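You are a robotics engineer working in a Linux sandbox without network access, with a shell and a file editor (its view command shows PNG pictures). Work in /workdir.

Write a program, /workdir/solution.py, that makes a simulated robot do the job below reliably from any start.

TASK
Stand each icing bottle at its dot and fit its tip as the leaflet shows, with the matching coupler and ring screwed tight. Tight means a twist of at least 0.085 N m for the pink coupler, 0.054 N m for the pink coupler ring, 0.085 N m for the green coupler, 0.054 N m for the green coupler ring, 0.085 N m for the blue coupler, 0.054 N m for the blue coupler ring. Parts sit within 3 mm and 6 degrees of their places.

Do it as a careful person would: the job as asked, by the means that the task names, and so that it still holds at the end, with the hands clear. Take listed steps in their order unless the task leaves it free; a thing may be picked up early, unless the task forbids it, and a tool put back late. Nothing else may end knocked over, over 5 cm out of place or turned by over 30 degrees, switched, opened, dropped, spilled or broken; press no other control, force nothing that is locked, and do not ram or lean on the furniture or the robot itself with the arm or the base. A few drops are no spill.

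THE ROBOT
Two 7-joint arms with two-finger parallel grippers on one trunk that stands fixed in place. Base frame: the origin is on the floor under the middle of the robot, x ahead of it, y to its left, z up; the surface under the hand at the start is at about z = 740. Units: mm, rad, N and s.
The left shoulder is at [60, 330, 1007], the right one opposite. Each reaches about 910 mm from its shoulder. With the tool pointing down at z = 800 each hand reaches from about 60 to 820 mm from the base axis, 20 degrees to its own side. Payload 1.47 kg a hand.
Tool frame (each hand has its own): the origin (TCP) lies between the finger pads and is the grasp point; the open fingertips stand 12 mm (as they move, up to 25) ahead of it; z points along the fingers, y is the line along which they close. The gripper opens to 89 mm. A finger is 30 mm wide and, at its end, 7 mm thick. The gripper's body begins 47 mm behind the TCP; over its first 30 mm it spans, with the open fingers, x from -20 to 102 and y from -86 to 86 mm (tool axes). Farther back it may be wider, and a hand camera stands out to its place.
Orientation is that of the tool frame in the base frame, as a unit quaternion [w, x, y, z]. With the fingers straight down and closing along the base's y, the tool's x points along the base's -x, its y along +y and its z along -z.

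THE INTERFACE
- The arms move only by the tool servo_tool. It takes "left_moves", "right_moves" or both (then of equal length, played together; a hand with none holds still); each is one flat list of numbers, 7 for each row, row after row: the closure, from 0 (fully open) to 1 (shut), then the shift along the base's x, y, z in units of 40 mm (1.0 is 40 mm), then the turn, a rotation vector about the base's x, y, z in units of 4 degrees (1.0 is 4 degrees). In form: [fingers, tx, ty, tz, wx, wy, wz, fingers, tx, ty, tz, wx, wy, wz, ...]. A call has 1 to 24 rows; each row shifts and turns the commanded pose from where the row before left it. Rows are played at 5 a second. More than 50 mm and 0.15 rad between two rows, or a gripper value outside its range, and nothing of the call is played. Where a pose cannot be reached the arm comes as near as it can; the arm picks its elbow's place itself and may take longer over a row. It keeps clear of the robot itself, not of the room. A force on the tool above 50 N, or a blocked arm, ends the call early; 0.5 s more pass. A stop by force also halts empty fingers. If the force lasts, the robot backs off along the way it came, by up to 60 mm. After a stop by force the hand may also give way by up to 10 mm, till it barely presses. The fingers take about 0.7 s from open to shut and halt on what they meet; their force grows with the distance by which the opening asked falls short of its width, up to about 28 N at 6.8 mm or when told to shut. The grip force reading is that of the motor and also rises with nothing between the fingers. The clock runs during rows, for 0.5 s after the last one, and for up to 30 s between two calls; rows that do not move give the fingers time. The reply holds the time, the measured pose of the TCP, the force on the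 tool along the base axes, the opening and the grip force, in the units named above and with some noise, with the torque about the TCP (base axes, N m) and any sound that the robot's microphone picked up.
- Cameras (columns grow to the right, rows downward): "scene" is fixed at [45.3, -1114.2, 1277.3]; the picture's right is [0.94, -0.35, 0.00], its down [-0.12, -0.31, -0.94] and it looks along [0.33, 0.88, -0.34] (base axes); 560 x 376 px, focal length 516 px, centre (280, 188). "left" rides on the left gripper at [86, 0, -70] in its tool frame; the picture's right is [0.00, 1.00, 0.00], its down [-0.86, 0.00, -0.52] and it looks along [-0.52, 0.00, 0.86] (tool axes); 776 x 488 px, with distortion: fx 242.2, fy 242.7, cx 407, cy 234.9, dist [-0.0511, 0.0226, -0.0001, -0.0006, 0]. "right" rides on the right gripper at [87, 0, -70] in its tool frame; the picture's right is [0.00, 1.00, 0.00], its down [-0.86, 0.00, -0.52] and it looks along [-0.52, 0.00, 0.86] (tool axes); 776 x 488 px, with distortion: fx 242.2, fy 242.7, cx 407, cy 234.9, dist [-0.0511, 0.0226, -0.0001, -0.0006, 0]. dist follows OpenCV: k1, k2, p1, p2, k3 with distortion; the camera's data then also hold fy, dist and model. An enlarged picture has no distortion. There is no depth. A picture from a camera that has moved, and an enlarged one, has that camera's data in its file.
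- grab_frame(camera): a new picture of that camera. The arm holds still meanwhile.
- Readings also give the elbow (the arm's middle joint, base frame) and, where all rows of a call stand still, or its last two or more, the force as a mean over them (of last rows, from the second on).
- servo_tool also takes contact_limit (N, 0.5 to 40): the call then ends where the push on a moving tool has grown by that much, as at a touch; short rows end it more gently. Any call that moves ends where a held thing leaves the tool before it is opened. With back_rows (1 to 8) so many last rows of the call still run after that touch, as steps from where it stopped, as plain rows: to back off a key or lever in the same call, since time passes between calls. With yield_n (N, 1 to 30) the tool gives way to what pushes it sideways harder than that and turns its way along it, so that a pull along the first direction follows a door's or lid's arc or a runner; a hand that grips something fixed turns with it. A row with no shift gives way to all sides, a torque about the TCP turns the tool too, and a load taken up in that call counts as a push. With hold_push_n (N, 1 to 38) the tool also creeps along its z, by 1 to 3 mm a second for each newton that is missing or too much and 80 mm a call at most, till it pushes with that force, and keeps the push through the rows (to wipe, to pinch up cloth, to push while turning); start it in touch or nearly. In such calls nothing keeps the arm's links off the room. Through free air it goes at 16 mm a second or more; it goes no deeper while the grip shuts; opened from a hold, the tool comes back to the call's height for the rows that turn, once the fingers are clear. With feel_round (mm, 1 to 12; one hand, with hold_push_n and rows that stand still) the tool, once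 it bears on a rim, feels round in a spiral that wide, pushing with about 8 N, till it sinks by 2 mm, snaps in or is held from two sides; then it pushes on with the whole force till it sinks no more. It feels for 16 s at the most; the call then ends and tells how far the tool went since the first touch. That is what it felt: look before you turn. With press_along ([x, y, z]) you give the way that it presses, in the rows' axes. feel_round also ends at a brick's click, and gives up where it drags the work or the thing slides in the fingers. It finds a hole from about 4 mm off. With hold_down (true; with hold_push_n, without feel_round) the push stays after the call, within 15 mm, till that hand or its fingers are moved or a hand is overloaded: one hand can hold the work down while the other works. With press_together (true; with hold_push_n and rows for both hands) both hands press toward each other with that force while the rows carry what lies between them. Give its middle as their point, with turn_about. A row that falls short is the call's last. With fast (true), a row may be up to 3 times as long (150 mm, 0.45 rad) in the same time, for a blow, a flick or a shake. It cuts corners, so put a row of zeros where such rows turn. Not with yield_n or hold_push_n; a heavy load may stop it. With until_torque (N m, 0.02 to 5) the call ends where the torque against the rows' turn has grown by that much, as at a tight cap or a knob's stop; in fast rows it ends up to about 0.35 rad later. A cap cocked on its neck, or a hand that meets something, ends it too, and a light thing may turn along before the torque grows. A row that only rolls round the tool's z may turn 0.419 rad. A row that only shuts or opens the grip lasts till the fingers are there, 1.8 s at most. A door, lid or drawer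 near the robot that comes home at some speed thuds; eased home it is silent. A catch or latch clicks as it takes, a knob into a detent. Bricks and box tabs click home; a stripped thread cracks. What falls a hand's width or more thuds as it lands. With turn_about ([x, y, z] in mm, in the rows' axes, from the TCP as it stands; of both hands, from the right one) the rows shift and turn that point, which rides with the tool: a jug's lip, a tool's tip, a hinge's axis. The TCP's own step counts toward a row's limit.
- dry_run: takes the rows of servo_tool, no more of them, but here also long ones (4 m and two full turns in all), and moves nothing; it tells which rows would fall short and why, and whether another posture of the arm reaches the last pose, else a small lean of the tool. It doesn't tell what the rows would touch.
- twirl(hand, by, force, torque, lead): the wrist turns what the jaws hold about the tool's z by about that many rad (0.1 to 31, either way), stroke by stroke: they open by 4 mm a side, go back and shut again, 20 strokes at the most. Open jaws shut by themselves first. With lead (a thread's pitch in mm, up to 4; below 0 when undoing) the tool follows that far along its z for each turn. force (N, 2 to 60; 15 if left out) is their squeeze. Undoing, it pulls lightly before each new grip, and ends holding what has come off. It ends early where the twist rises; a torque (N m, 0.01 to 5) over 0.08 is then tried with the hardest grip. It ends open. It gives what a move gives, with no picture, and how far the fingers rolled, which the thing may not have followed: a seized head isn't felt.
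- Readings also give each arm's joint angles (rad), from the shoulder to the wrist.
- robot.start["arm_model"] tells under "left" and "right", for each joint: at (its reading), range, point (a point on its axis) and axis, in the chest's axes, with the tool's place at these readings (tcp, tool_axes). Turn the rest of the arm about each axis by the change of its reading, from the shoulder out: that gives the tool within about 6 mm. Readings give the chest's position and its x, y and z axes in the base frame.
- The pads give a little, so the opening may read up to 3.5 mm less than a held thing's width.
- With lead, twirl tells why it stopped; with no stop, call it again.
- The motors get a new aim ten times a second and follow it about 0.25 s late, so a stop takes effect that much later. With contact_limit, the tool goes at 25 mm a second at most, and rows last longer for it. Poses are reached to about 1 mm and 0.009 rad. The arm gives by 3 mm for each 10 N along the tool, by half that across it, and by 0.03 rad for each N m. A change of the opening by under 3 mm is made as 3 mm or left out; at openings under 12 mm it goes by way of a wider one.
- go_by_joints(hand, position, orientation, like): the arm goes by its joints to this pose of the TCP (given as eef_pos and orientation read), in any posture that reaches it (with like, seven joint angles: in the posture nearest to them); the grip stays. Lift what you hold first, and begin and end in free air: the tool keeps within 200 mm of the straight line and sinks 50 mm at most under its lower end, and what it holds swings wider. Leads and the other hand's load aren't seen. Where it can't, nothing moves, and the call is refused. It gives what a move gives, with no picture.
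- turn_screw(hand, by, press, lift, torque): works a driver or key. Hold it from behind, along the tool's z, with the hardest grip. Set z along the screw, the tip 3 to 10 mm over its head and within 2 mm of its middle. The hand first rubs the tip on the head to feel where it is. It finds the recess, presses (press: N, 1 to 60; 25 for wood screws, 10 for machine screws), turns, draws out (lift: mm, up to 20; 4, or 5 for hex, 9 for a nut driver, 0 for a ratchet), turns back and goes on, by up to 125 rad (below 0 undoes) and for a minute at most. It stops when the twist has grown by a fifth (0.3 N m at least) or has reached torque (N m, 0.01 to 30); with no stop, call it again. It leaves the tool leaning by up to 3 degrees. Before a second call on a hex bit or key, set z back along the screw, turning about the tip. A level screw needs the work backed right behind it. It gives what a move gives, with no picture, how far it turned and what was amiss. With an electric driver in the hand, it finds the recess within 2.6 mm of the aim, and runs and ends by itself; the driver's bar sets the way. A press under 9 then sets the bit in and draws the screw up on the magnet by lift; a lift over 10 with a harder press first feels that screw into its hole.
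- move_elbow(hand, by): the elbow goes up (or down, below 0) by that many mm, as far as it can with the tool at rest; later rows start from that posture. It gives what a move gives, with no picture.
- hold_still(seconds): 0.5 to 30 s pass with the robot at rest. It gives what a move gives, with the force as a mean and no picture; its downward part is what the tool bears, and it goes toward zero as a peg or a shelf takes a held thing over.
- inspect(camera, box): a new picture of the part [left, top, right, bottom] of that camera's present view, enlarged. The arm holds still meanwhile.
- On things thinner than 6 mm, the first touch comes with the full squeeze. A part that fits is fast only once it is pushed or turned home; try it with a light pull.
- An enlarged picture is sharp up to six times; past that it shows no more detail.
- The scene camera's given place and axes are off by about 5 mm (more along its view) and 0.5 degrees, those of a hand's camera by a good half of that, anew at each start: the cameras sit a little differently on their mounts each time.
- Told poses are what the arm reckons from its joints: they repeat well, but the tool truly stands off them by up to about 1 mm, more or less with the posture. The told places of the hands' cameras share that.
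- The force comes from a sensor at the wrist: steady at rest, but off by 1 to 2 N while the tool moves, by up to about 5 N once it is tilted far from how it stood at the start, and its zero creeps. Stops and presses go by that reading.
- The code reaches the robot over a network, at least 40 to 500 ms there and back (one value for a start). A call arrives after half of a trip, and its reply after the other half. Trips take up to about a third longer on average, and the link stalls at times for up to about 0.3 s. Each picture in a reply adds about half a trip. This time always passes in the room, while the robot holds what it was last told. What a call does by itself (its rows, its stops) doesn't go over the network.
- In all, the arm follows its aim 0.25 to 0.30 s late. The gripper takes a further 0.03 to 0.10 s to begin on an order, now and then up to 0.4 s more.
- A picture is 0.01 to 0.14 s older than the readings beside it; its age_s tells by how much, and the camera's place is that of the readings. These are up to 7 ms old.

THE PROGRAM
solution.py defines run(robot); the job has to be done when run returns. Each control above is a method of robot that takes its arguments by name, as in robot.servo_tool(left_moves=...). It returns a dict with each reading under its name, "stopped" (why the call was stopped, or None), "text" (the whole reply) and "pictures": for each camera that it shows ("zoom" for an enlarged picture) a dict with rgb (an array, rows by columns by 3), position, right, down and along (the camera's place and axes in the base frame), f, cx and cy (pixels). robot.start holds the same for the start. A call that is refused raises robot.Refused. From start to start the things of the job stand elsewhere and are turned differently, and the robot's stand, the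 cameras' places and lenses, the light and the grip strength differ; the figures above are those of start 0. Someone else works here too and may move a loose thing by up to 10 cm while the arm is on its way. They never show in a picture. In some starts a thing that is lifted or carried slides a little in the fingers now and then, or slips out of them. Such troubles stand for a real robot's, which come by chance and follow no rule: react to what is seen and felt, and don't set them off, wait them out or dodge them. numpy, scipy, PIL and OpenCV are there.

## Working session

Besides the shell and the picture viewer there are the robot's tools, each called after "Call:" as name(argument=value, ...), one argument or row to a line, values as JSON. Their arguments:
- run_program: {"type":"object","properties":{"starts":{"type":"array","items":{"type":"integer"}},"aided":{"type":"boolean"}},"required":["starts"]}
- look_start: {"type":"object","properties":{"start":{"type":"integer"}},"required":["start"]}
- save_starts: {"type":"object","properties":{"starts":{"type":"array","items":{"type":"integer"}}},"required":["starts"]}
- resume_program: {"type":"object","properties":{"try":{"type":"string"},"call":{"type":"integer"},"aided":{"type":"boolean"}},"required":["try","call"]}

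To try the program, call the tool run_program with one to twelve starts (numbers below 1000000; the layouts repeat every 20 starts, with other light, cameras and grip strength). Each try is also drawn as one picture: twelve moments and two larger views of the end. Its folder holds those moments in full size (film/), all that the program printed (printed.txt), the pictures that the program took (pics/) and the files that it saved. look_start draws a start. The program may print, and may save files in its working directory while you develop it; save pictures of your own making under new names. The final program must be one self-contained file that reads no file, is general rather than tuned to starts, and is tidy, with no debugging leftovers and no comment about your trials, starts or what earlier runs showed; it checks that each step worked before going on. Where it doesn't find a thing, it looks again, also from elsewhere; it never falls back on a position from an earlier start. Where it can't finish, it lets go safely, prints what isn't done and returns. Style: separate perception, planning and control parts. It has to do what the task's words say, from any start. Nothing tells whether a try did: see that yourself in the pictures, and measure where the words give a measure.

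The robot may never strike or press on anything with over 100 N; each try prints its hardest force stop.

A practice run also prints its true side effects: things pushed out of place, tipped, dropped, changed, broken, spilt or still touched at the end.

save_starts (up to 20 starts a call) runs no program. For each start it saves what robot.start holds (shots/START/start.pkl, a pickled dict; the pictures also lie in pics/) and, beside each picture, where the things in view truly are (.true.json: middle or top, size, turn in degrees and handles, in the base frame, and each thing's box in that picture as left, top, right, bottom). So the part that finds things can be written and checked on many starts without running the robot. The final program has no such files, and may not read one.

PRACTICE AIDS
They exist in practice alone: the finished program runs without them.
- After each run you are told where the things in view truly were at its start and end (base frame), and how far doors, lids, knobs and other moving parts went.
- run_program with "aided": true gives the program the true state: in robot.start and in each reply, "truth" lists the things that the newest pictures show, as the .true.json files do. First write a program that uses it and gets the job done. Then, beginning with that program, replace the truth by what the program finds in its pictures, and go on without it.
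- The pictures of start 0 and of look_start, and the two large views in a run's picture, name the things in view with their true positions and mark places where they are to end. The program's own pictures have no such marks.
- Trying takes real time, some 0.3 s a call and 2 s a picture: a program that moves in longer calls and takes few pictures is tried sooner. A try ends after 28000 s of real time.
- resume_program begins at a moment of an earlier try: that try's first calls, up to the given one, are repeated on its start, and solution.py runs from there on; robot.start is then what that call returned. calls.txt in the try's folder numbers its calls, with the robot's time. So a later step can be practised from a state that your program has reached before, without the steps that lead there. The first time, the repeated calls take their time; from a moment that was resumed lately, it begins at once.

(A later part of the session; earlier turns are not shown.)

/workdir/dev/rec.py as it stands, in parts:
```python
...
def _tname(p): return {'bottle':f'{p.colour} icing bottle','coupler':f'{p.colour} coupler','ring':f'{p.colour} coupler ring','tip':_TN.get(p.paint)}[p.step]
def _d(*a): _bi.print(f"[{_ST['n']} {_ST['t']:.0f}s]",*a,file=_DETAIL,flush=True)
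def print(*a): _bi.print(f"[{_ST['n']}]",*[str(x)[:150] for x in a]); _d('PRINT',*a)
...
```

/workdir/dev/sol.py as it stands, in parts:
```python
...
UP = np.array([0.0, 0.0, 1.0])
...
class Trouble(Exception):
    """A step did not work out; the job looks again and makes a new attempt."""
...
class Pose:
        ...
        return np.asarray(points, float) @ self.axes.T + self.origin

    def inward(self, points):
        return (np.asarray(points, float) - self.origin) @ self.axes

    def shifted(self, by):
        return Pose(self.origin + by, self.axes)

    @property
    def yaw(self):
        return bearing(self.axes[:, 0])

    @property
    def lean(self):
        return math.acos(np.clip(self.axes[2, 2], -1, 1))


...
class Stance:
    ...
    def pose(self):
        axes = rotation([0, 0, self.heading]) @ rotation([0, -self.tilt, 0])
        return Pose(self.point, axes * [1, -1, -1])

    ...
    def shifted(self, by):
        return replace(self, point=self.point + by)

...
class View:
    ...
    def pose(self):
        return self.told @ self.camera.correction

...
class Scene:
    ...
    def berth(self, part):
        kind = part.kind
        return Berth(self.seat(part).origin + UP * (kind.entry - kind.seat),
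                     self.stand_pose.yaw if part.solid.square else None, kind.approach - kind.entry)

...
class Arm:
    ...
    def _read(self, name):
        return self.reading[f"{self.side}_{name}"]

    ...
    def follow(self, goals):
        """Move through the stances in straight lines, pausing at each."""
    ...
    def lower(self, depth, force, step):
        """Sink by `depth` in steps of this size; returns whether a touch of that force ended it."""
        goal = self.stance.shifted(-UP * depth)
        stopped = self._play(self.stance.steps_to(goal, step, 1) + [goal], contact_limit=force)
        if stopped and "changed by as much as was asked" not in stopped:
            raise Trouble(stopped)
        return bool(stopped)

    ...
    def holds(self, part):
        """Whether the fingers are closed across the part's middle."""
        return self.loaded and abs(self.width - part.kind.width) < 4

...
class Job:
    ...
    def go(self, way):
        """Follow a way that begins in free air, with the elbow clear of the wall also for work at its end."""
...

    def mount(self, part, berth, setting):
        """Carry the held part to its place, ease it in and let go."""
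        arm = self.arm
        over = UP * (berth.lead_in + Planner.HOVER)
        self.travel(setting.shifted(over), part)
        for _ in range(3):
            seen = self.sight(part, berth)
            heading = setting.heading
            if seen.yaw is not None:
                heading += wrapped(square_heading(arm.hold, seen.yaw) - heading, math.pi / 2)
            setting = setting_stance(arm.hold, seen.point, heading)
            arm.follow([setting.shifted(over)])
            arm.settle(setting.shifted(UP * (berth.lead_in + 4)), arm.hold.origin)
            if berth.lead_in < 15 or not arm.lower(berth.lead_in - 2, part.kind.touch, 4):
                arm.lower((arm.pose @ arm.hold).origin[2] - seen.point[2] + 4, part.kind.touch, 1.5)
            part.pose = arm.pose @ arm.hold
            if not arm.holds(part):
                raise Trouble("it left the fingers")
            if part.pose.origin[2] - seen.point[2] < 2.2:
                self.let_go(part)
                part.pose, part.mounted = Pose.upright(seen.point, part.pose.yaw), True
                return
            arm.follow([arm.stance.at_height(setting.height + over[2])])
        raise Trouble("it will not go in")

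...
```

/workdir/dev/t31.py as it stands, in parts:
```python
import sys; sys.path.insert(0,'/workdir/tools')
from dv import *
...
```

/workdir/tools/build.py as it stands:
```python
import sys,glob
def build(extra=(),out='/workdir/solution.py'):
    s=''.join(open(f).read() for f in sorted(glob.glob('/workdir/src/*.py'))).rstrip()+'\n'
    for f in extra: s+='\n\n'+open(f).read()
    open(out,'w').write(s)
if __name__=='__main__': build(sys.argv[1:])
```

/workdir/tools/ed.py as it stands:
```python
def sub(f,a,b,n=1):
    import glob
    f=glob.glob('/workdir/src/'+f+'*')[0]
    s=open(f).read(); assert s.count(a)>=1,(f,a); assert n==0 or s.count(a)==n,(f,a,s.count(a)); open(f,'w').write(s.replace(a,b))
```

```bash
cd /workdir; cat > dev/t32.py <<'E'
import sys,pickle,numpy as np
np.set_printoptions(suppress=True,precision=2,linewidth=200)
L=pickle.load(open(sys.argv[1]+'/log.pkl','rb')); a,b,side,name_=int(sys.argv[2]),int(sys.argv[3]),sys.argv[4],sys.argv[5]; n=0
for name,k,e in L['log']:
    if isinstance(e,str): continue
    n+=1
    if a<=n<=b and side+'_eef_pos' in e and name!='dry_run':
        T={t['name']:t for t in e.get('truth') or []}; t=T.get(name_)
        rows=np.array(k.get(side+'_moves',[0]*7)).reshape(-1,7)
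        print(n,name[:5],len(rows),rows[:,1:4].sum(0)*40,np.array(e[side+'_eef_pos']),e[side+'_wrist_force'],e[side+'_torque'],e[side+'_width'],t and (t['centre'],t['tilt'],t.get('turn')),(e['stopped'] or '')[:200])
E
python dev/t32.py runs/026_start521 104 124 right "blue icing bottle"; python dev/t32.py runs/026_start521 372 381 right "blue coupler ring"; python dev/t32.py runs/018_start414 283 302 right "green coupler ring"; ls runs | tail -5; head -5 runs/026_start521/calls.txt
```

```text
105 servo 3 [1.11 0.43 0.12] [ 557.6 -125.9  865.9] [0.1, 0.1, -1.6] [-0.04, 0.01, 0.01] 44.1 ([557.0, -126.0, 844.0], 0, None) 
106 servo 3 [  0.   0. -18.] [ 557.  -126.5  847.8] [0.1, 0.1, -1.6] [-0.03, 0.01, 0.01] 44.1 ([557.0, -127.0, 826.0], 0, None) 
107 servo 3 [0.05 1.28 0.5 ] [ 557.4 -124.4  848.3] [0.1, 0.0, -1.7] [-0.01, 0.01, 0.0] 44.1 ([557.0, -125.0, 827.0], 0, None) 
108 servo 8 [  0.   0. -28.] [ 557.2 -124.1  841.1] [-0.1, 0.0, -1.7] [-0.06, 0.04, 0.02] 44.1 ([557.0, -125.0, 819.0], 0, None) stopped in row 4 (right hand): the force on the tool changed by as much as was asked; the commanded pose now lies on the row's line, as far along as the tool got
109 servo 3 [ 0.    0.   25.42] [ 557.8 -124.   867.4] [0.1, 0.3, -1.5] [-0.04, -0.01, 0.0] 44.1 ([557.0, -125.0, 846.0], 0, None) 
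111 servo 3 [ 0.02 -0.52  0.07] [ 557.3 -125.1  866.8] [0.2, 0.2, -1.5] [-0.04, 0.01, 0.0] 44.1 ([557.0, -126.0, 845.0], 0, None) 
112 servo 3 [  0.   0. -18.] [ 557.2 -124.8  849.1] [0.0, 0.2, -1.5] [-0.04, -0.01, 0.0] 44.1 ([557.0, -125.0, 828.0], 0, None) 
113 servo 3 [ 0.07  0.32 -0.36] [ 557.3 -124.8  849.2] [0.1, 0.2, -1.7] [-0.04, 0.0, 0.0] 44.1 ([557.0, -125.0, 828.0], 0, None) 
114 servo 3 [ 0.    0.32 -0.43] [ 557.2 -124.8  848.5] [0.2, 0.2, -1.5] [-0.04, 0.01, 0.0] 44.1 ([557.0, -125.0, 827.0], 0, None) 
115 servo 3 [0.07 0.32 0.06] [ 557.3 -124.8  848.6] [0.2, 0.1, -1.7] [-0.02, 0.02, 0.01] 44.1 ([557.0, -125.0, 827.0], 0, None) 
116 servo 8 [  0.   0. -28.] [ 557.1 -124.3  840.6] [-0.2, -0.1, -1.3] [-0.05, 0.04, 0.01] 44.1 ([557.0, -125.0, 819.0], 0, None) stopped in row 4 (right hand): the force on the tool changed by as much as was asked; the commanded pose now lies on the row's line, as far along as the tool got
117 servo 3 [ 0.    0.   25.99] [ 557.5 -124.4  867.9] [0.2, 0.3, -1.6] [-0.06, 0.02, 0.0] 44.1 ([557.0, -125.0, 846.0], 0, None) 
119 servo 3 [-0.   -0.3  -0.01] [ 557.5 -124.4  867.8] [0.2, 0.5, -1.6] [-0.08, 0.01, 0.0] 44.1 ([557.0, -125.0, 846.0], 0, None) 
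120 servo 3 [  0.   0. -18.] [ 557.3 -124.8  849.4] [0.1, 0.2, -1.4] [-0.04, 0.0, 0.01] 44.1 ([557.0, -125.0, 828.0], 0, None) 
121 servo 3 [-0.11 -0.16 -0.57] [ 557.4 -124.8  849. ] [0.2, 0.3, -1.6] [-0.06, 0.02, 0.01] 44.1 ([557.0, -125.0, 828.0], 0, None) 
122 servo 3 [-0.18 -0.16 -0.29] [ 557.2 -124.8  848.4] [0.2, 0.2, -1.5] [-0.05, 0.02, 0.01] 44.1 ([557.0, -125.0, 827.0], 0, None) 
123 servo 8 [  0.   0. -28.] [ 557.1 -124.8  841.6] [-0.5, -0.3, -0.1] [-0.06, 0.05, 0.03] 44.1 ([557.0, -125.0, 820.0], 0, None) stopped in row 4 (right hand): the force on the tool changed by as much as was asked; the commanded pose now lies on the row's line, as far along as the tool got
124 servo 3 [ 0.    0.   24.99] [ 557.1 -125.4  866.9] [0.1, 0.4, -1.7] [-0.06, 0.0, 0.01] 44.1 ([557.0, -126.0, 845.0], 0, None) 
372 servo 3 [ 0.25  0.27 -3.71] [ 555.4 -124.9  931.4] [0.4, 0.0, -0.1] [0.0, 0.05, 0.0] 28.9 ([555.0, -125.0, 915.0], 1, None) 
373 servo 3 [  0.   0. -18.] [ 555.7 -124.2  913.3] [0.4, -0.1, -0.1] [0.0, 0.06, 0.0] 28.9 ([555.0, -125.0, 897.0], 1, None) 
374 servo 3 [ 0.56 -0.33  0.44] [ 556.7 -124.4  914.4] [0.5, -0.1, 0.3] [0.01, 0.08, 0.0] 28.9 ([556.0, -125.0, 898.0], 1, None) 
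375 servo 3 [-0.14 -0.19 -0.33] [ 556.4 -125.6  914.2] [0.4, -0.1, 0.2] [0.01, 0.06, 0.0] 28.9 ([556.0, -126.0, 898.0], 1, None) 
376 servo 3 [ 0.07  0.65 -0.19] [ 556.6 -124.5  913.3] [0.5, 0.0, 0.1] [0.0, 0.07, 0.01] 28.9 ([556.0, -125.0, 897.0], 1, None) 
377 servo 10 [  0.   0. -34.] [ 556.2 -124.3  879.5] [0.6, 0.1, 0.2] [-0.02, 0.09, 0.01] 28.9 ([555.0, -125.0, 863.0], 1, None) 
378 servo 8 [ 0.    0.   -9.58] [ 556.4 -124.6  876.3] [0.0, -0.7, -1.9] [-0.07, 0.08, 0.0] 28.9 ([556.0, -125.0, 860.0], 1, None) stopped in row 5 (right hand): the force on the tool changed by as much as was asked; the commanded pose now lies on the row's line, as far along as the tool got
379 servo 4 [ 0.    0.   55.62] [ 556.2 -124.   932.9] [0.3, 0.0, -1.8] [0.0, 0.05, 0.0] 28.9 ([556.0, -125.0, 917.0], 1, None) 
381 servo 14 [-242.65 -126.87 -143.01] [ 312.4 -251.7  795.3] [0.4, -0.6, 2.2] [-0.01, 0.11, 0.01] 0.0 ([303.0, -249.0, 755.0], 121, None) stopped in row 13 (right hand): the held thing left the tool; the commanded pose is now the measured one
283 servo 3 [-0.13  0.33  0.69] [ 498.4 -108.6  917.7] [-0.1, 0.3, 0.4] [-0.04, -0.03, -0.01] 29.3 ([498.0, -109.0, 898.0], 0, None) 
284 servo 3 [-0.2   0.33 -0.22] [ 498.4 -108.7  917.6] [0.0, 0.2, 0.4] [-0.03, -0.01, 0.0] 29.3 ([498.0, -109.0, 898.0], 0, None) 
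285 servo 3 [-0.2   0.4  -0.15] [ 497.9 -107.5  917.7] [-0.4, 0.1, 0.3] [-0.01, -0.08, 0.0] 29.3 ([498.0, -107.0, 898.0], 0, None) 
286 servo 10 [  0.   0. -34.] [ 497.8 -107.8  883. ] [-0.3, 0.3, 0.3] [-0.05, -0.06, -0.01] 29.3 ([498.0, -108.0, 863.0], 0, None) 
287 servo 8 [ 0.    0.   -9.61] [ 498.2 -107.8  880.5] [-0.4, 0.3, 0.6] [-0.09, -0.04, 0.0] 29.3 ([498.0, -108.0, 861.0], 0, None) stopped in row 4 (right hand): the force on the tool changed by as much as was asked; the commanded pose now lies on the row's line, as far along as the tool got
288 servo 4 [ 0.    0.   54.89] [ 498.  -107.4  935.7] [-0.2, 0.3, 0.2] [-0.04, -0.04, -0.02] 29.3 ([498.0, -108.0, 916.0], 0, None) 
290 servo 3 [-0.24  0.2  -0.06] [ 497.9 -107.4  935.5] [-0.2, 0.3, 0.3] [-0.04, -0.03, -0.01] 29.3 ([498.0, -108.0, 916.0], 0, None) 
291 servo 3 [  0.   0. -18.] [ 498.1 -107.8  916.8] [-0.2, 0.4, 0.2] [-0.06, -0.03, -0.01] 29.3 ([498.0, -108.0, 897.0], 0, None) 
292 servo 3 [-0.08  0.18  0.37] [ 498.  -107.6  918.2] [0.0, 0.5, 0.1] [-0.07, -0.02, -0.01] 29.3 ([498.0, -108.0, 898.0], 0, None) 
293 servo 3 [-0.04  0.03 -0.61] [ 497.9 -107.8  917. ] [0.0, 0.3, 0.3] [-0.03, -0.02, -0.01] 29.3 ([498.0, -108.0, 897.0], 0, None) 
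294 servo 10 [  0.   0. -34.] [ 497.7 -107.5  882.8] [-0.2, 0.5, 0.5] [-0.06, -0.04, -0.01] 29.3 ([498.0, -107.0, 863.0], 0, None) 
295 servo 8 [ 0.    0.   -9.47] [ 497.8 -107.5  880.6] [-0.5, 0.1, 0.7] [-0.05, -0.02, -0.02] 29.3 ([498.0, -107.0, 861.0], 0, None) stopped in row 4 (right hand): the force on the tool changed by as much as was asked; the commanded pose now lies on the row's line, as far along as the tool got
296 servo 4 [ 0.    0.   54.73] [ 497.7 -106.9  935.8] [-0.2, 0.2, 0.2] [-0.02, -0.05, -0.02] 29.3 ([498.0, -107.0, 916.0], 0, None) 
298 servo 3 [ 0.14 -0.07 -0.05] [ 497.7 -107.1  935.7] [-0.1, 0.3, 0.3] [-0.03, -0.04, -0.02] 29.3 ([498.0, -107.0, 916.0], 0, None) 
299 servo 3 [  0.   0. -18.] [ 497.9 -108.   917. ] [0.1, 0.5, 0.3] [-0.07, -0.01, -0.02] 29.3 ([498.0, -108.0, 897.0], 0, None) 
300 servo 10 [  0.   0. -34.] [ 498.1 -107.5  883.2] [-0.2, 0.4, 0.4] [-0.05, -0.05, 0.0] 28.8 ([498.0, -107.0, 863.0], 0, None) 
301 servo 8 [ 0.    0.   -9.92] [ 498.1 -107.7  877.5] [0.1, 0.3, 1.0] [-0.07, -0.02, -0.03] 28.8 ([498.0, -108.0, 858.0], 0, None) stopped in row 6 (right hand): the force on the tool changed by as much as was asked; the commanded pose now lies on the row's line, as far along as the tool got
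302 servo 1 [0. 0. 0.] [ 498.  -107.8  877.4] [-0.2, 0.2, 0.5] [-0.03, -0.04, -0.03] 42.5 ([498.0, -108.0, 858.0], 0, None) 
026_start528
026_start529
026_start530
026_start531
026_start532
1 2.2 s go_by_joints
2 4.2 s servo_tool
3 4.2 s grab_frame
4 6.5 s servo_tool
5 6.5 s grab_frame
```

```bash
cd /workdir; cp solution.py /tmp/solution_keep.py; cat > solution.py <<'E'
import numpy as np
np.set_printoptions(suppress=True,precision=2,linewidth=200)
H='right'
def show(tag,r,names=('blue icing bottle','bottle stand')):
    T={t['name']:t for t in r.get('truth') or []}
    print(tag,r['time'],r[H+'_eef_pos'],r[H+'_orientation'],r[H+'_wrist_force'],r[H+'_width'],[(t['centre'],t['tilt']) for n,t in T.items() if n in names or 'stand' in n],(r['stopped'] or '')[:300])
def run(robot):
    show('start',robot.start)
    r=robot.servo_tool(right_moves=[1,0,0,0,0,0,0]*2,hold_push_n=6,feel_round=2,press_along=[0,0,-1]); show('feel',r); print(r['text'][:900])
    r=robot.servo_tool(right_moves=[1,0,0,0,0,0,0]*2); show('after',r)
E
```

```text
(no output)
```

Call:
resume_program(
  try="026_start521",
  call=108,
  aided=true,
)

```text
start 521: the program ran to its end; ended at 185 s after 2 calls; force stops 0; side effects: ic bottle blue is still touched; picture: runs/027_start521/film.png
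truly, at the start (base frame, mm): icing bottle stand middle [470.0, -122.0, 758.0], turned -9.0 degrees; pink icing bottle middle [423.0, 32.0, 787.0], turned -74.0 degrees; gold star tip middle [588.0, -405.0, 757.0], turned -41.0 degrees; green icing bottle middle [536.0, 312.0, 787.0], turned -3.0 degrees; copper leaf tip middle [497.0, -296.0, 757.0], turned -55.0 degrees; blue icing bottle middle [559.0, 50.0, 787.0], turned -115.0 degrees; steel round tip middle [444.0, -229.0, 757.0], turned 73.0 degrees; pink coupler middle [309.0, 100.0, 757.0], turned 111.0 degrees; pink coupler ring middle [445.0, -421.0, 746.0], turned -121.0 degrees; green coupler middle [501.0, 164.0, 757.0], turned -52.0 degrees; green coupler ring middle [300.0, -487.0, 746.0], turned -92.0 degrees; blue coupler middle [321.0, 271.0, 757.0], turned -85.0 degrees; blue coupler ring middle [313.0, -252.0, 746.0], turned 138.0 degrees; icing bottle leaflet middle [761.0, -41.0, 873.0], turned -80.0 degrees
truly, at the end (base frame, mm): icing bottle stand middle [470.0, -122.0, 758.0], turned -9.0 degrees; pink icing bottle middle [388.0, -99.0, 793.0], turned -99.0 degrees; gold star tip middle [588.0, -405.0, 757.0], turned -41.0 degrees; green icing bottle middle [472.0, -112.0, 793.0], turned -9.0 degrees; copper leaf tip middle [497.0, -296.0, 757.0], turned -55.0 degrees; blue icing bottle middle [555.0, -126.0, 793.0], turned -100.0 degrees; steel round tip middle [444.0, -229.0, 757.0], turned 73.0 degrees; pink coupler middle [309.0, 100.0, 757.0], turned 111.0 degrees; pink coupler ring middle [445.0, -421.0, 746.0], turned -121.0 degrees; green coupler middle [501.0, 164.0, 757.0], turned -52.0 degrees; green coupler ring middle [300.0, -487.0, 746.0], turned -92.0 degrees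; blue coupler middle [321.0, 271.0, 757.0], turned -85.0 degrees; blue coupler ring middle [313.0, -252.0, 746.0], turned 138.0 degrees; icing bottle leaflet middle [761.0, -41.0, 873.0], turned -80.0 degrees
start 164.7 [557.3, -124.1, 841.1] [0.002, 0.997, -0.078, -0.001] [-0.1, 0.0, -1.7] 44.1 [([470.0, -122.0, 758.0], 0), ([557.0, -125.0, 819.0], 0)] stopped in row 4 (right hand): the force on the tool changed by as much as was asked; the commanded pose now lies on the row's line, as far along as the tool got
feel 183.9 [555.4, -125.8, 814.7] [-0.005, 0.996, -0.086, 0.004] [6.9, 1.4, -0.7] 44.1 [([470.0, -122.0, 758.0], 0), ([555.0, -126.0, 793.0], 1)] 
time: 183.9
left_eef_pos: [385.2, 390.6, 1010.4]
left_orientation: [0.002, 1.0, -0.003, 0.003]
left_wrist_force: [0.3, 0.3, 0.3]
left_mean force: [-0.03, 0.13, 0.53]
left_torque: [-0.05, 0.05, 0.01]
left_width: 56.2
left_finger_force: 0.1
left_joint angles: [0.305, -0.557, -0.401, 2.384, -0.213, 1.278, 0.016]
left_elbow: [-41.8, 383.9, 1281.2]
right_eef_pos: [555.4, -125.8, 814.7]
right_orientation: [-0.005, 0.996, -0.086, 0.004]
right_wrist_force: [6.9, 1.4, -0.7]
right_mean force: [-0.39, -0.66, 3.67]
right_torque: [-0.03, -0.19, 0.22]
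right_width: 44.1
right_finger_force: 27.8
right_joint angles: [0.201, 0.415, 0.201, 1.972, -0.112, 0.752, 0.639]
right_elbow: [220.1, -286.8, 1253.9]
right joints allow a turn about the tool's z of: [3.142, -4.189]
the right tool went since the first touch: [-1.9, -1.4, 0.2]
chest position: [0.3, 0.2, 1006.9]
chest axes: [[1.0, 0.0, -0.0002], [0.0, 1.0,
after 184.8 [555.4, -125.8, 814.8] [-0.005, 0.996, -0.086, 0.005] [6.6, 1.3, -0.4] 44.1 [([470.0, -122.0, 758.0], 0), ([555.0, -126.0, 793.0], 1)]
```

```bash
cd /workdir; cat > solution.py <<'E'
import numpy as np
np.set_printoptions(suppress=True,precision=2,linewidth=200)
H='right'
def show(tag,r,names=('blue icing bottle','bottle stand')):
    T={t['name']:t for t in r.get('truth') or []}
    print(tag,r['time'],r[H+'_eef_pos'],r[H+'_wrist_force'],r[H+'_width'],[(t['centre'],t['tilt']) for n,t in T.items() if n in names or 'stand' in n],(r['stopped'] or '')[:40])
def run(robot):
    show('start',robot.start)
    for f in (8,8,14):
        r=robot.servo_tool(right_moves=[1,0,0,-1.5/40,0,0,0]*8,contact_limit=f); show(f'again{f}',r)
        if not r['stopped']: break
    r=robot.servo_tool(right_moves=[1,0,0,-1.5/40,0,0,0]*14,contact_limit=8); show(f'down',r)
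E
```

```text
(no output)
```

Call:
resume_program(
  try="026_start521",
  call=108,
  aided=true,
)

```text
start 521: the program ran to its end; ended at 170 s after 2 calls; force stops 0; side effects: ic bottle blue is still touched; picture: runs/028_start521/film.png
truly, at the start (base frame, mm): icing bottle stand middle [470.0, -122.0, 758.0], turned -9.0 degrees; pink icing bottle middle [423.0, 32.0, 787.0], turned -74.0 degrees; gold star tip middle [588.0, -405.0, 757.0], turned -41.0 degrees; green icing bottle middle [536.0, 312.0, 787.0], turned -3.0 degrees; copper leaf tip middle [497.0, -296.0, 757.0], turned -55.0 degrees; blue icing bottle middle [559.0, 50.0, 787.0], turned -115.0 degrees; steel round tip middle [444.0, -229.0, 757.0], turned 73.0 degrees; pink coupler middle [309.0, 100.0, 757.0], turned 111.0 degrees; pink coupler ring middle [445.0, -421.0, 746.0], turned -121.0 degrees; green coupler middle [501.0, 164.0, 757.0], turned -52.0 degrees; green coupler ring middle [300.0, -487.0, 746.0], turned -92.0 degrees; blue coupler middle [321.0, 271.0, 757.0], turned -85.0 degrees; blue coupler ring middle [313.0, -252.0, 746.0], turned 138.0 degrees; icing bottle leaflet middle [761.0, -41.0, 873.0], turned -80.0 degrees
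truly, at the end (base frame, mm): icing bottle stand middle [470.0, -122.0, 758.0], turned -9.0 degrees; pink icing bottle middle [388.0, -99.0, 793.0], turned -99.0 degrees; gold star tip middle [588.0, -405.0, 757.0], turned -41.0 degrees; green icing bottle middle [472.0, -112.0, 793.0], turned -9.0 degrees; copper leaf tip middle [497.0, -296.0, 757.0], turned -55.0 degrees; blue icing bottle middle [557.0, -125.0, 793.0], turned -99.0 degrees; steel round tip middle [444.0, -229.0, 757.0], turned 73.0 degrees; pink coupler middle [309.0, 100.0, 757.0], turned 111.0 degrees; pink coupler ring middle [445.0, -421.0, 746.0], turned -121.0 degrees; green coupler middle [501.0, 164.0, 757.0], turned -52.0 degrees; green coupler ring middle [300.0, -487.0, 746.0], turned -92.0 degrees; blue coupler middle [321.0, 271.0, 757.0], turned -85.0 degrees; blue coupler ring middle [313.0, -252.0, 746.0], turned 138.0 degrees; icing bottle leaflet middle [761.0, -41.0, 873.0], turned -80.0 degrees
start 164.7 [557.3, -124.1, 841.1] [-0.1, 0.0, -1.7] 44.1 [([470.0, -122.0, 758.0], 0), ([557.0, -125.0, 819.0], 0)] stopped in row 4 (right hand): the force
again8 166.9 [557.2, -124.2, 829.9] [0.0, 0.3, -1.4] 44.1 [([470.0, -122.0, 758.0], 0), ([557.0, -125.0, 808.0], 0)] 
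down 170.3 [557.4, -124.6, 814.7] [-0.5, -0.1, -0.3] 44.1 [([470.0, -122.0, 758.0], 0), ([557.0, -125.0, 793.0], 0)] stopped in row 14 (right hand): the forc
```

```bash
cd /workdir; cat > solution.py <<'E'
import numpy as np
np.set_printoptions(suppress=True,precision=2,linewidth=200)
H='right'
def show(tag,r,names=('green coupler ring','green icing bottle')):
    T={t['name']:t for t in r.get('truth') or []}
    print(tag,r['time'],r[H+'_eef_pos'],r[H+'_wrist_force'],r[H+'_width'],[(t['centre'],t['tilt']) for n,t in T.items() if n in names],(r['stopped'] or '')[:60])
def run(robot):
    show('start',robot.start)
    for f in (3,3,6):
        r=robot.servo_tool(right_moves=[1,0,0,-1.5/40,0,0,0]*4+[1,0,0,0,0,0,0],contact_limit=f); show(f'again{f}',r)
E
```

```text
(no output)
```

Call:
resume_program(
  try="018_start414",
  call=287,
  aided=true,
)

```text
start 414: the program ran to its end; ended at 636 s after 3 calls; force stops 0; side effects: ic ring green is still touched; picture: runs/029_start414/film.png
truly, at the start (base frame, mm): icing bottle stand middle [501.0, -118.0, 758.0], turned 18.0 degrees; pink icing bottle middle [689.0, 100.0, 787.0], turned 44.0 degrees; gold star tip middle [606.0, -505.0, 757.0], turned 146.0 degrees; green icing bottle middle [564.0, 150.0, 787.0], turned -18.0 degrees; copper leaf tip middle [608.0, -301.0, 757.0], turned -23.0 degrees; blue icing bottle middle [580.0, 73.0, 787.0], turned 150.0 degrees; steel round tip middle [603.0, -362.0, 757.0], turned -32.0 degrees; pink coupler middle [466.0, 66.0, 757.0], turned -154.0 degrees; pink coupler ring middle [535.0, -398.0, 746.0], turned 63.0 degrees; green coupler middle [389.0, 74.0, 757.0], turned -20.0 degrees; green coupler ring middle [376.0, -494.0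, 746.0], turned -86.0 degrees; blue coupler middle [426.0, 215.0, 757.0], turned -94.0 degrees; blue coupler ring middle [492.0, -271.0, 746.0], turned -65.0 degrees; icing bottle leaflet middle [758.0, -216.0, 873.0], turned -90.0 degrees
truly, at the end (base frame, mm): icing bottle stand middle [501.0, -118.0, 758.0], turned 18.0 degrees; pink icing bottle middle [417.0, -134.0, 793.0], turned 17.0 degrees; gold star tip middle [417.0, -134.0, 870.0], turned 147.0 degrees; green icing bottle middle [498.0, -108.0, 796.0], turned -72.0 degrees; copper leaf tip middle [498.0, -108.0, 873.0], turned 43.0 degrees; blue icing bottle middle [579.0, -83.0, 793.0], turned -163.0 degrees; steel round tip middle [579.0, -82.0, 870.0], turned -19.0 degrees; pink coupler middle [417.0, -134.0, 846.0], turned -160.0 degrees; pink coupler ring middle [417.0, -134.0, 852.0], turned 56.0 degrees; green coupler middle [498.0, -108.0, 848.0], turned -13.0 degrees; green coupler ring middle [498.0, -108.0, 860.0], turned -77.0 degrees; blue coupler middle [579.0, -83.0, 846.0], turned -53.0 degrees; blue coupler ring middle [492.0, -271.0, 746.0], turned -65.0 degrees; icing bottle leaflet middle [758.0, -216.0, 873.0], turned -90.0 degrees
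start 632.2 [498.2, -107.6, 880.6] [-0.4, 0.3, 0.6] 29.3 [([497.0, -109.0, 793.0], 0), ([498.0, -108.0, 861.0], 0)] stopped in row 4 (right hand): the force on the tool changed
again3 633.4 [498.4, -107.5, 880.6] [-0.5, 0.1, 0.7] 29.3 [([497.0, -109.0, 793.0], 0), ([498.0, -108.0, 861.0], 0)] stopped in row 3 (right hand): the force on the tool changed
again3 634.5 [498.2, -107.6, 880.5] [-0.2, 0.3, 0.3] 29.3 [([497.0, -109.0, 793.0], 0), ([498.0, -108.0, 861.0], 0)] stopped in row 2 (right hand): the force on the tool changed
again6 636.1 [498.3, -107.7, 879.2] [-0.3, 0.2, -1.9] 28.8 [([498.0, -108.0, 795.0], 0), ([498.0, -108.0, 860.0], 0)] stopped in row 4 (right hand): the force on the tool changed
```

```bash
cd /workdir; cat > /tmp/e1.py <<'E'
import sys; sys.path.insert(0,'/workdir/tools')
from ed import sub
sub('50','''    @property
    def loaded(self):''','''    @property
    def weight(self):
        return -self._read("wrist_force")[2]

    @property
    def loaded(self):''')
sub('60','''    def mount(self, part, berth, setting):
        """Carry the held part to its place, ease it in and let go."""''','''    def ease_in(self, part, berth):
        """Lower the held part from just above its lead-in; returns whether it has arrived on the berth."""
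        arm, touch, weight = self.arm, part.kind.touch, self.arm.weight

        def height():
            return (arm.pose @ arm.hold).origin[2] - berth.point[2]

        if berth.lead_in > 15:
            arm.lower(berth.lead_in - 2, touch, 4)
        for force in (touch, 2 * touch):   # the firmer push takes it past an edge
            arm.lower(height() + 4, force, 1.5)
            if height() < 2.2:
                return True
        arm.follow([arm.stance.shifted(UP * 6)])
        caught = arm.weight > weight + 1.1   # on its thread, so that the bottle comes along
        if caught:
            arm.lower(12, touch, 1.5)
        return caught

    def mount(self, part, berth, setting):
        """Carry the held part to its place, ease it in and let go."""''')
sub('60','''            if berth.lead_in < 15 or not arm.lower(berth.lead_in - 2, part.kind.touch, 4):
                arm.lower((arm.pose @ arm.hold).origin[2] - seen.point[2] + 4, part.kind.touch, 1.5)
            part.pose = arm.pose @ arm.hold
            if not arm.holds(part):
                raise Trouble("it left the fingers")
            if part.pose.origin[2] - seen.point[2] < 2.2:
''','''            arrived = self.ease_in(part, seen)
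            part.pose = arm.pose @ arm.hold
            if not arm.holds(part):
                raise Trouble("it left the fingers")
            if arrived:
''')
E
python /tmp/e1.py; cat > dev/skew.py <<'E'
# ---- development: aim off on purpose at the first insertion of each part ----
_rng=np.random.default_rng(); _skewed=set()
_sight=Job.sight
def _sk(s,part,berth):
    b=_sight(s,part,berth)
    if part.name in _skewed: return b
    _skewed.add(part.name); a=_rng.uniform(0,6.283); r=_rng.uniform(0.8,2.6)
    _d('SKEW',part.name,f'{r:.1f}')
    return replace(b,point=b.point+r*np.array([math.cos(a),math.sin(a),0]))
Job.sight=_sk
_ease=Job.ease_in
def _es(s,part,berth):
    n=_ST['n']; r=_ease(s,part,berth); t=_T.get(_tname(part)) or {}
    _d('EASE',part.name,r,_ST['n']-n,f"{(s.arm.pose@s.arm.hold).origin[2]-berth.point[2]:.1f}",t.get('foot_top_z',[0])[0]-746-part.kind.entry,t.get('tilt'))
    return r
Job.ease_in=_es
E
python tools/build.py dev/rec.py dev/skew.py; python -c "import solution"
```

```text
(no output)
```

Call:
run_program(
  starts=[542,533,534,535,536,537],
  aided=true,
)

```text
start 542: the program ran to its end; ended at 889 s after 378 calls; force stops 0; side effects: none; picture: runs/030_start542/film.png
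truly, at the start (base frame, mm): icing bottle stand middle [658.0, -124.0, 758.0], turned 86.0 degrees; pink icing bottle middle [820.0, 121.0, 787.0], turned -137.0 degrees; gold star tip middle [604.0, -521.0, 757.0], turned 136.0 degrees; green icing bottle middle [783.0, 218.0, 787.0], turned 26.0 degrees; copper leaf tip middle [705.0, -338.0, 757.0], turned -114.0 degrees; blue icing bottle middle [704.0, 97.0, 787.0], turned 33.0 degrees; steel round tip middle [646.0, -465.0, 757.0], turned -16.0 degrees; pink coupler middle [533.0, -40.0, 757.0], turned -149.0 degrees; pink coupler ring middle [516.0, -268.0, 746.0], turned 119.0 degrees; green coupler middle [452.0, 80.0, 757.0], turned 84.0 degrees; green coupler ring middle [583.0, -426.0, 746.0], turned -105.0 degrees; blue coupler middle [618.0, 104.0, 757.0], turned 159.0 degrees; blue coupler ring middle [633.0, -310.0, 746.0], turned 174.0 degrees
truly, at the end (base frame, mm): icing bottle stand middle [658.0, -124.0, 758.0], turned 86.0 degrees; pink icing bottle middle [642.0, -208.0, 793.0], turned -96.0 degrees; gold star tip middle [641.0, -207.0, 870.0], turned 142.0 degrees; green icing bottle middle [648.0, -123.0, 793.0], turned -96.0 degrees; copper leaf tip middle [649.0, -123.0, 870.0], turned -105.0 degrees; blue icing bottle middle [654.0, -38.0, 793.0], turned -5.0 degrees; steel round tip middle [654.0, -39.0, 870.0], turned -1.0 degrees; pink coupler middle [642.0, -208.0, 846.0], turned -155.0 degrees; pink coupler ring middle [642.0, -208.0, 852.0], turned 123.0 degrees; green coupler middle [648.0, -123.0, 846.0], turned 84.0 degrees; green coupler ring middle [648.0, -123.0, 852.0], turned -91.0 degrees; blue coupler middle [654.0, -38.0, 846.0], turned 162.0 degrees; blue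 coupler ring middle [654.0, -38.0, 852.0], turned -179.0 degrees; icing bottle leaflet middle [859.0, -221.0, 873.0], turned -89.0 degrees
[378] All three bottles are fitted.
calls 378 time 887

start 533: the program ran to its end; ended at 946 s after 409 calls; force stops 0; side effects: none; picture: runs/030_start533/film.png
truly, at the start (base frame, mm): icing bottle stand middle [433.0, 51.0, 758.0], turned 52.0 degrees; pink icing bottle middle [683.0, 371.0, 787.0], turned -77.0 degrees; gold star tip middle [554.0, -288.0, 757.0], turned 174.0 degrees; green icing bottle middle [514.0, 471.0, 787.0], turned -169.0 degrees; copper leaf tip middle [677.0, -188.0, 757.0], turned 179.0 degrees; blue icing bottle middle [600.0, 324.0, 787.0], turned -164.0 degrees; steel round tip middle [647.0, -133.0, 757.0], turned 30.0 degrees; pink coupler middle [508.0, 297.0, 757.0], turned -165.0 degrees; pink coupler ring middle [379.0, -231.0, 746.0], turned 21.0 degrees; green coupler middle [356.0, 283.0, 757.0], turned -54.0 degrees; green coupler ring middle [467.0, -203.0, 746.0], turned -134.0 degrees; blue coupler middle [428.0, 501.0, 757.0], turned 42.0 degrees; blue coupler ring middle [413.0, -127.0, 746.0], turned -1.0 degrees; icing bottle leaflet middle [801.0, 106.0, 873.0], turned -97.0 degrees
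truly, at the end (base frame, mm): icing bottle stand middle [433.0, 51.0, 758.0], turned 52.0 degrees; pink icing bottle middle [372.0, -10.0, 793.0], turned -130.0 degrees; gold star tip middle [372.0, -11.0, 870.0], turned -180.0 degrees; green icing bottle middle [425.0, 57.0, 793.0], turned -130.0 degrees; copper leaf tip middle [425.0, 57.0, 870.0], turned -150.0 degrees; blue icing bottle middle [478.0, 124.0, 793.0], turned -130.0 degrees; steel round tip middle [477.0, 124.0, 870.0], turned 30.0 degrees; pink coupler middle [372.0, -10.0, 846.0], turned -165.0 degrees; pink coupler ring middle [372.0, -10.0, 852.0], turned 35.0 degrees; green coupler middle [425.0, 57.0, 846.0], turned -53.0 degrees; green coupler ring middle [425.0, 57.0, 852.0], turned -121.0 degrees; blue coupler middle [478.0, 124.0, 846.0], turned 72.0 degrees; blue coupler ring middle [478.0, 124.0, 852.0], turned 9.0 degrees; letter a type middle [382.0, -635.0, 749.0], turned -5.0 degrees; letter o type middle [452.0, -625.0, 749.0], turned -70.0 degrees; icing bottle leaflet middle [801.0, 106.0, 873.0], turned -97.0 degrees
[237] copper tip: it stands too high
[285] copper tip: it will not go in
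[409] All three bottles are fitted.
calls 409 time 944

start 534: the program ran to its end; ended at 798 s after 354 calls; force stops 0; side effects: none; picture: runs/030_start534/film.png
truly, at the start (base frame, mm): icing bottle stand middle [501.0, -118.0, 758.0], turned 18.0 degrees; pink icing bottle middle [689.0, 100.0, 787.0], turned 44.0 degrees; gold star tip middle [606.0, -505.0, 757.0], turned 146.0 degrees; green icing bottle middle [564.0, 150.0, 787.0], turned -18.0 degrees; copper leaf tip middle [608.0, -301.0, 757.0], turned -23.0 degrees; blue icing bottle middle [580.0, 73.0, 787.0], turned 150.0 degrees; steel round tip middle [603.0, -362.0, 757.0], turned -32.0 degrees; pink coupler middle [466.0, 66.0, 757.0], turned -154.0 degrees; pink coupler ring middle [535.0, -398.0, 746.0], turned 63.0 degrees; green coupler middle [389.0, 74.0, 757.0], turned -20.0 degrees; green coupler ring middle [376.0, -494.0, 746.0], turned -86.0 degrees; blue coupler middle [426.0, 215.0, 757.0], turned -94.0 degrees; blue coupler ring middle [492.0, -271.0, 746.0], turned -65.0 degrees; icing bottle leaflet middle [758.0, -216.0, 873.0], turned -90.0 degrees
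truly, at the end (base frame, mm): icing bottle stand middle [501.0, -118.0, 758.0], turned 18.0 degrees; pink icing bottle middle [417.0, -134.0, 793.0], turned 15.0 degrees; gold star tip middle [416.0, -134.0, 870.0], turned 161.0 degrees; green icing bottle middle [498.0, -108.0, 793.0], turned -74.0 degrees; copper leaf tip middle [498.0, -108.0, 870.0], turned 32.0 degrees; blue icing bottle middle [578.0, -83.0, 793.0], turned -164.0 degrees; steel round tip middle [578.0, -82.0, 870.0], turned -20.0 degrees; pink coupler middle [417.0, -134.0, 846.0], turned -170.0 degrees; pink coupler ring middle [417.0, -134.0, 852.0], turned 68.0 degrees; green coupler middle [498.0, -108.0, 846.0], turned -15.0 degrees; green coupler ring middle [498.0, -108.0, 852.0], turned -78.0 degrees; blue coupler middle [578.0, -83.0, 846.0], turned -97.0 degrees; blue coupler ring middle [578.0, -83.0, 852.0], turned -65.0 degrees; icing bottle leaflet middle [758.0, -216.0, 873.0], turned -90.0 degrees
[354] All three bottles are fitted.
calls 354 time 798

start 535: the program ran to its end; ended at 1023 s after 511 calls; force stops 0; side effects: none; picture: runs/030_start535/film.png
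truly, at the start (base frame, mm): icing bottle stand middle [516.0, 70.0, 758.0], turned -90.0 degrees; pink icing bottle middle [596.0, 366.0, 787.0], turned 46.0 degrees; gold star tip middle [419.0, -352.0, 757.0], turned 5.0 degrees; green icing bottle middle [460.0, 502.0, 787.0], turned 121.0 degrees; copper leaf tip middle [457.0, -174.0, 757.0], turned -115.0 degrees; blue icing bottle middle [555.0, 245.0, 787.0], turned 156.0 degrees; steel round tip middle [535.0, -89.0, 757.0], turned 84.0 degrees; pink coupler middle [341.0, 171.0, 757.0], turned -135.0 degrees; pink coupler ring middle [307.0, -173.0, 746.0], turned 158.0 degrees; green coupler middle [366.0, 273.0, 757.0], turned -64.0 degrees; green coupler ring middle [522.0, -166.0, 746.0], turned -5.0 degrees; blue coupler middle [452.0, 376.0, 757.0], turned -66.0 degrees; blue coupler ring middle [359.0, -48.0, 746.0], turned 83.0 degrees; icing bottle leaflet middle [766.0, -16.0, 873.0], turned -81.0 degrees
truly, at the end (base frame, mm): icing bottle stand middle [516.0, 70.0, 758.0], turned -90.0 degrees; pink icing bottle middle [526.0, 154.0, 793.0], turned 89.0 degrees; gold star tip middle [526.0, 154.0, 870.0], turned 11.0 degrees; green icing bottle middle [525.0, 70.0, 793.0], turned -2.0 degrees; copper leaf tip middle [525.0, 71.0, 870.0], turned -79.0 degrees; blue icing bottle middle [525.0, -16.0, 793.0], turned 180.0 degrees; steel round tip middle [526.0, -16.0, 870.0], turned 74.0 degrees; pink coupler middle [526.0, 154.0, 846.0], turned -127.0 degrees; pink coupler ring middle [526.0, 154.0, 852.0], turned 156.0 degrees; green coupler middle [525.0, 70.0, 846.0], turned -56.0 degrees; green coupler ring middle [525.0, 70.0, 852.0], turned 13.0 degrees; blue coupler middle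 [525.0, -16.0, 846.0], turned -65.0 degrees; blue coupler ring middle [525.0, -16.0, 852.0], turned 74.0 degrees; icing bottle leaflet middle [766.0, -16.0, 873.0], turned -81.0 degrees
[69] green bottle: stopped in row 4 (left hand): the held thing left the tool; the commanded pose is now the measured one
[287] steel tip: it stands too high
[305] steel tip: it does not look right between the fingers
[323] steel tip: it does not look right between the fingers
[343] steel tip: it does not look right between the fingers
[361] steel tip: it does not look right between the fingers
[381] steel tip: it does not look right between the fingers
[401] steel tip: it does not look right between the fingers
[511] All three bottles are fitted.
calls 511 time 1022

start 536: the program ran to its end; ended at 876 s after 382 calls; force stops 0; side effects: none; picture: runs/030_start536/film.png
truly, at the start (base frame, mm): icing bottle stand middle [550.0, 27.0, 758.0], turned -14.0 degrees; pink icing bottle middle [676.0, 338.0, 787.0], turned -104.0 degrees; gold star tip middle [722.0, -372.0, 757.0], turned 23.0 degrees; green icing bottle middle [718.0, 420.0, 787.0], turned 165.0 degrees; copper leaf tip middle [578.0, -140.0, 757.0], turned 7.0 degrees; blue icing bottle middle [592.0, 230.0, 787.0], turned -178.0 degrees; steel round tip middle [637.0, -168.0, 757.0], turned -148.0 degrees; pink coupler middle [510.0, 262.0, 757.0], turned -104.0 degrees; pink coupler ring middle [527.0, -228.0, 746.0], turned 77.0 degrees; green coupler middle [605.0, 320.0, 757.0], turned 64.0 degrees; green coupler ring middle [616.0, -271.0, 746.0], turned 117.0 degrees; blue coupler middle [415.0, 340.0, 757.0], turned 37.0 degrees; blue coupler ring middle [564.0, -87.0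, 746.0], turned -8.0 degrees
truly, at the end (base frame, mm): icing bottle stand middle [550.0, 27.0, 758.0], turned -14.0 degrees; pink icing bottle middle [471.0, 59.0, 793.0], turned -105.0 degrees; gold star tip middle [471.0, 59.0, 870.0], turned 12.0 degrees; green icing bottle middle [553.0, 37.0, 793.0], turned 74.0 degrees; copper leaf tip middle [553.0, 37.0, 870.0], turned -9.0 degrees; blue icing bottle middle [635.0, 16.0, 793.0], turned 164.0 degrees; steel round tip middle [635.0, 16.0, 870.0], turned -123.0 degrees; pink coupler middle [471.0, 59.0, 846.0], turned -114.0 degrees; pink coupler ring middle [471.0, 59.0, 852.0], turned 77.0 degrees; green coupler middle [553.0, 37.0, 846.0], turned 62.0 degrees; green coupler ring middle [553.0, 37.0, 852.0], turned 117.0 degrees; blue coupler middle [635.0, 16.0, 846.0], turned 49.0 degrees; blue coupler ring middle [635.0, 16.0, 852.0], turned -5.0 degrees; icing bottle leaflet middle [847.0, -56.0, 873.0], turned -91.0 degrees
[253] steel tip: the fingers did not close on it
[382] All three bottles are fitted.
calls 382 time 875

start 537: the program ran to its end; ended at 919 s after 327 calls; force stops 0; side effects: none; picture: runs/030_start537/film.png
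truly, at the start (base frame, mm): icing bottle stand middle [497.0, -135.0, 758.0], turned -90.0 degrees; pink icing bottle middle [690.0, 70.0, 787.0], turned -116.0 degrees; gold star tip middle [545.0, -509.0, 757.0], turned -3.0 degrees; green icing bottle middle [543.0, 149.0, 787.0], turned 10.0 degrees; copper leaf tip middle [490.0, -332.0, 757.0], turned 25.0 degrees; blue icing bottle middle [452.0, 80.0, 787.0], turned -90.0 degrees; steel round tip middle [567.0, -400.0, 757.0], turned 113.0 degrees; pink coupler middle [336.0, -68.0, 757.0], turned 95.0 degrees; pink coupler ring middle [383.0, -262.0, 746.0], turned 14.0 degrees; green coupler middle [309.0, 139.0, 757.0], turned 117.0 degrees; green coupler ring middle [417.0, -411.0, 746.0], turned -24.0 degrees; blue coupler middle [299.0, 242.0, 757.0], turned 155.0 degrees; blue coupler ring middle [324.0, -235.0, 746.0], turned -115.0 degrees; icing bottle leaflet middle [721.0, -205.0, 873.0], turned -83.0 degrees
truly, at the end (base frame, mm): icing bottle stand middle [497.0, -135.0, 758.0], turned -90.0 degrees; pink icing bottle middle [507.0, -50.0, 793.0], turned 179.0 degrees; gold star tip middle [507.0, -51.0, 870.0], turned -3.0 degrees; green icing bottle middle [507.0, -135.0, 793.0], turned -90.0 degrees; copper leaf tip middle [507.0, -135.0, 870.0], turned 40.0 degrees; blue icing bottle middle [507.0, -220.0, 793.0], turned -1.0 degrees; steel round tip middle [507.0, -219.0, 870.0], turned 128.0 degrees; pink coupler middle [507.0, -50.0, 846.0], turned 82.0 degrees; pink coupler ring middle [507.0, -50.0, 852.0], turned 19.0 degrees; green coupler middle [507.0, -135.0, 846.0], turned 129.0 degrees; green coupler ring middle [507.0, -135.0, 852.0], turned -19.0 degrees; blue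 coupler middle [507.0, -220.0, 846.0], turned 146.0 degrees; blue coupler ring middle [507.0, -220.0, 852.0], turned -108.0 degrees; icing bottle leaflet middle [721.0, -205.0, 873.0], turned -83.0 degrees
[327] All three bottles are fitted.
calls 327 time 916
```

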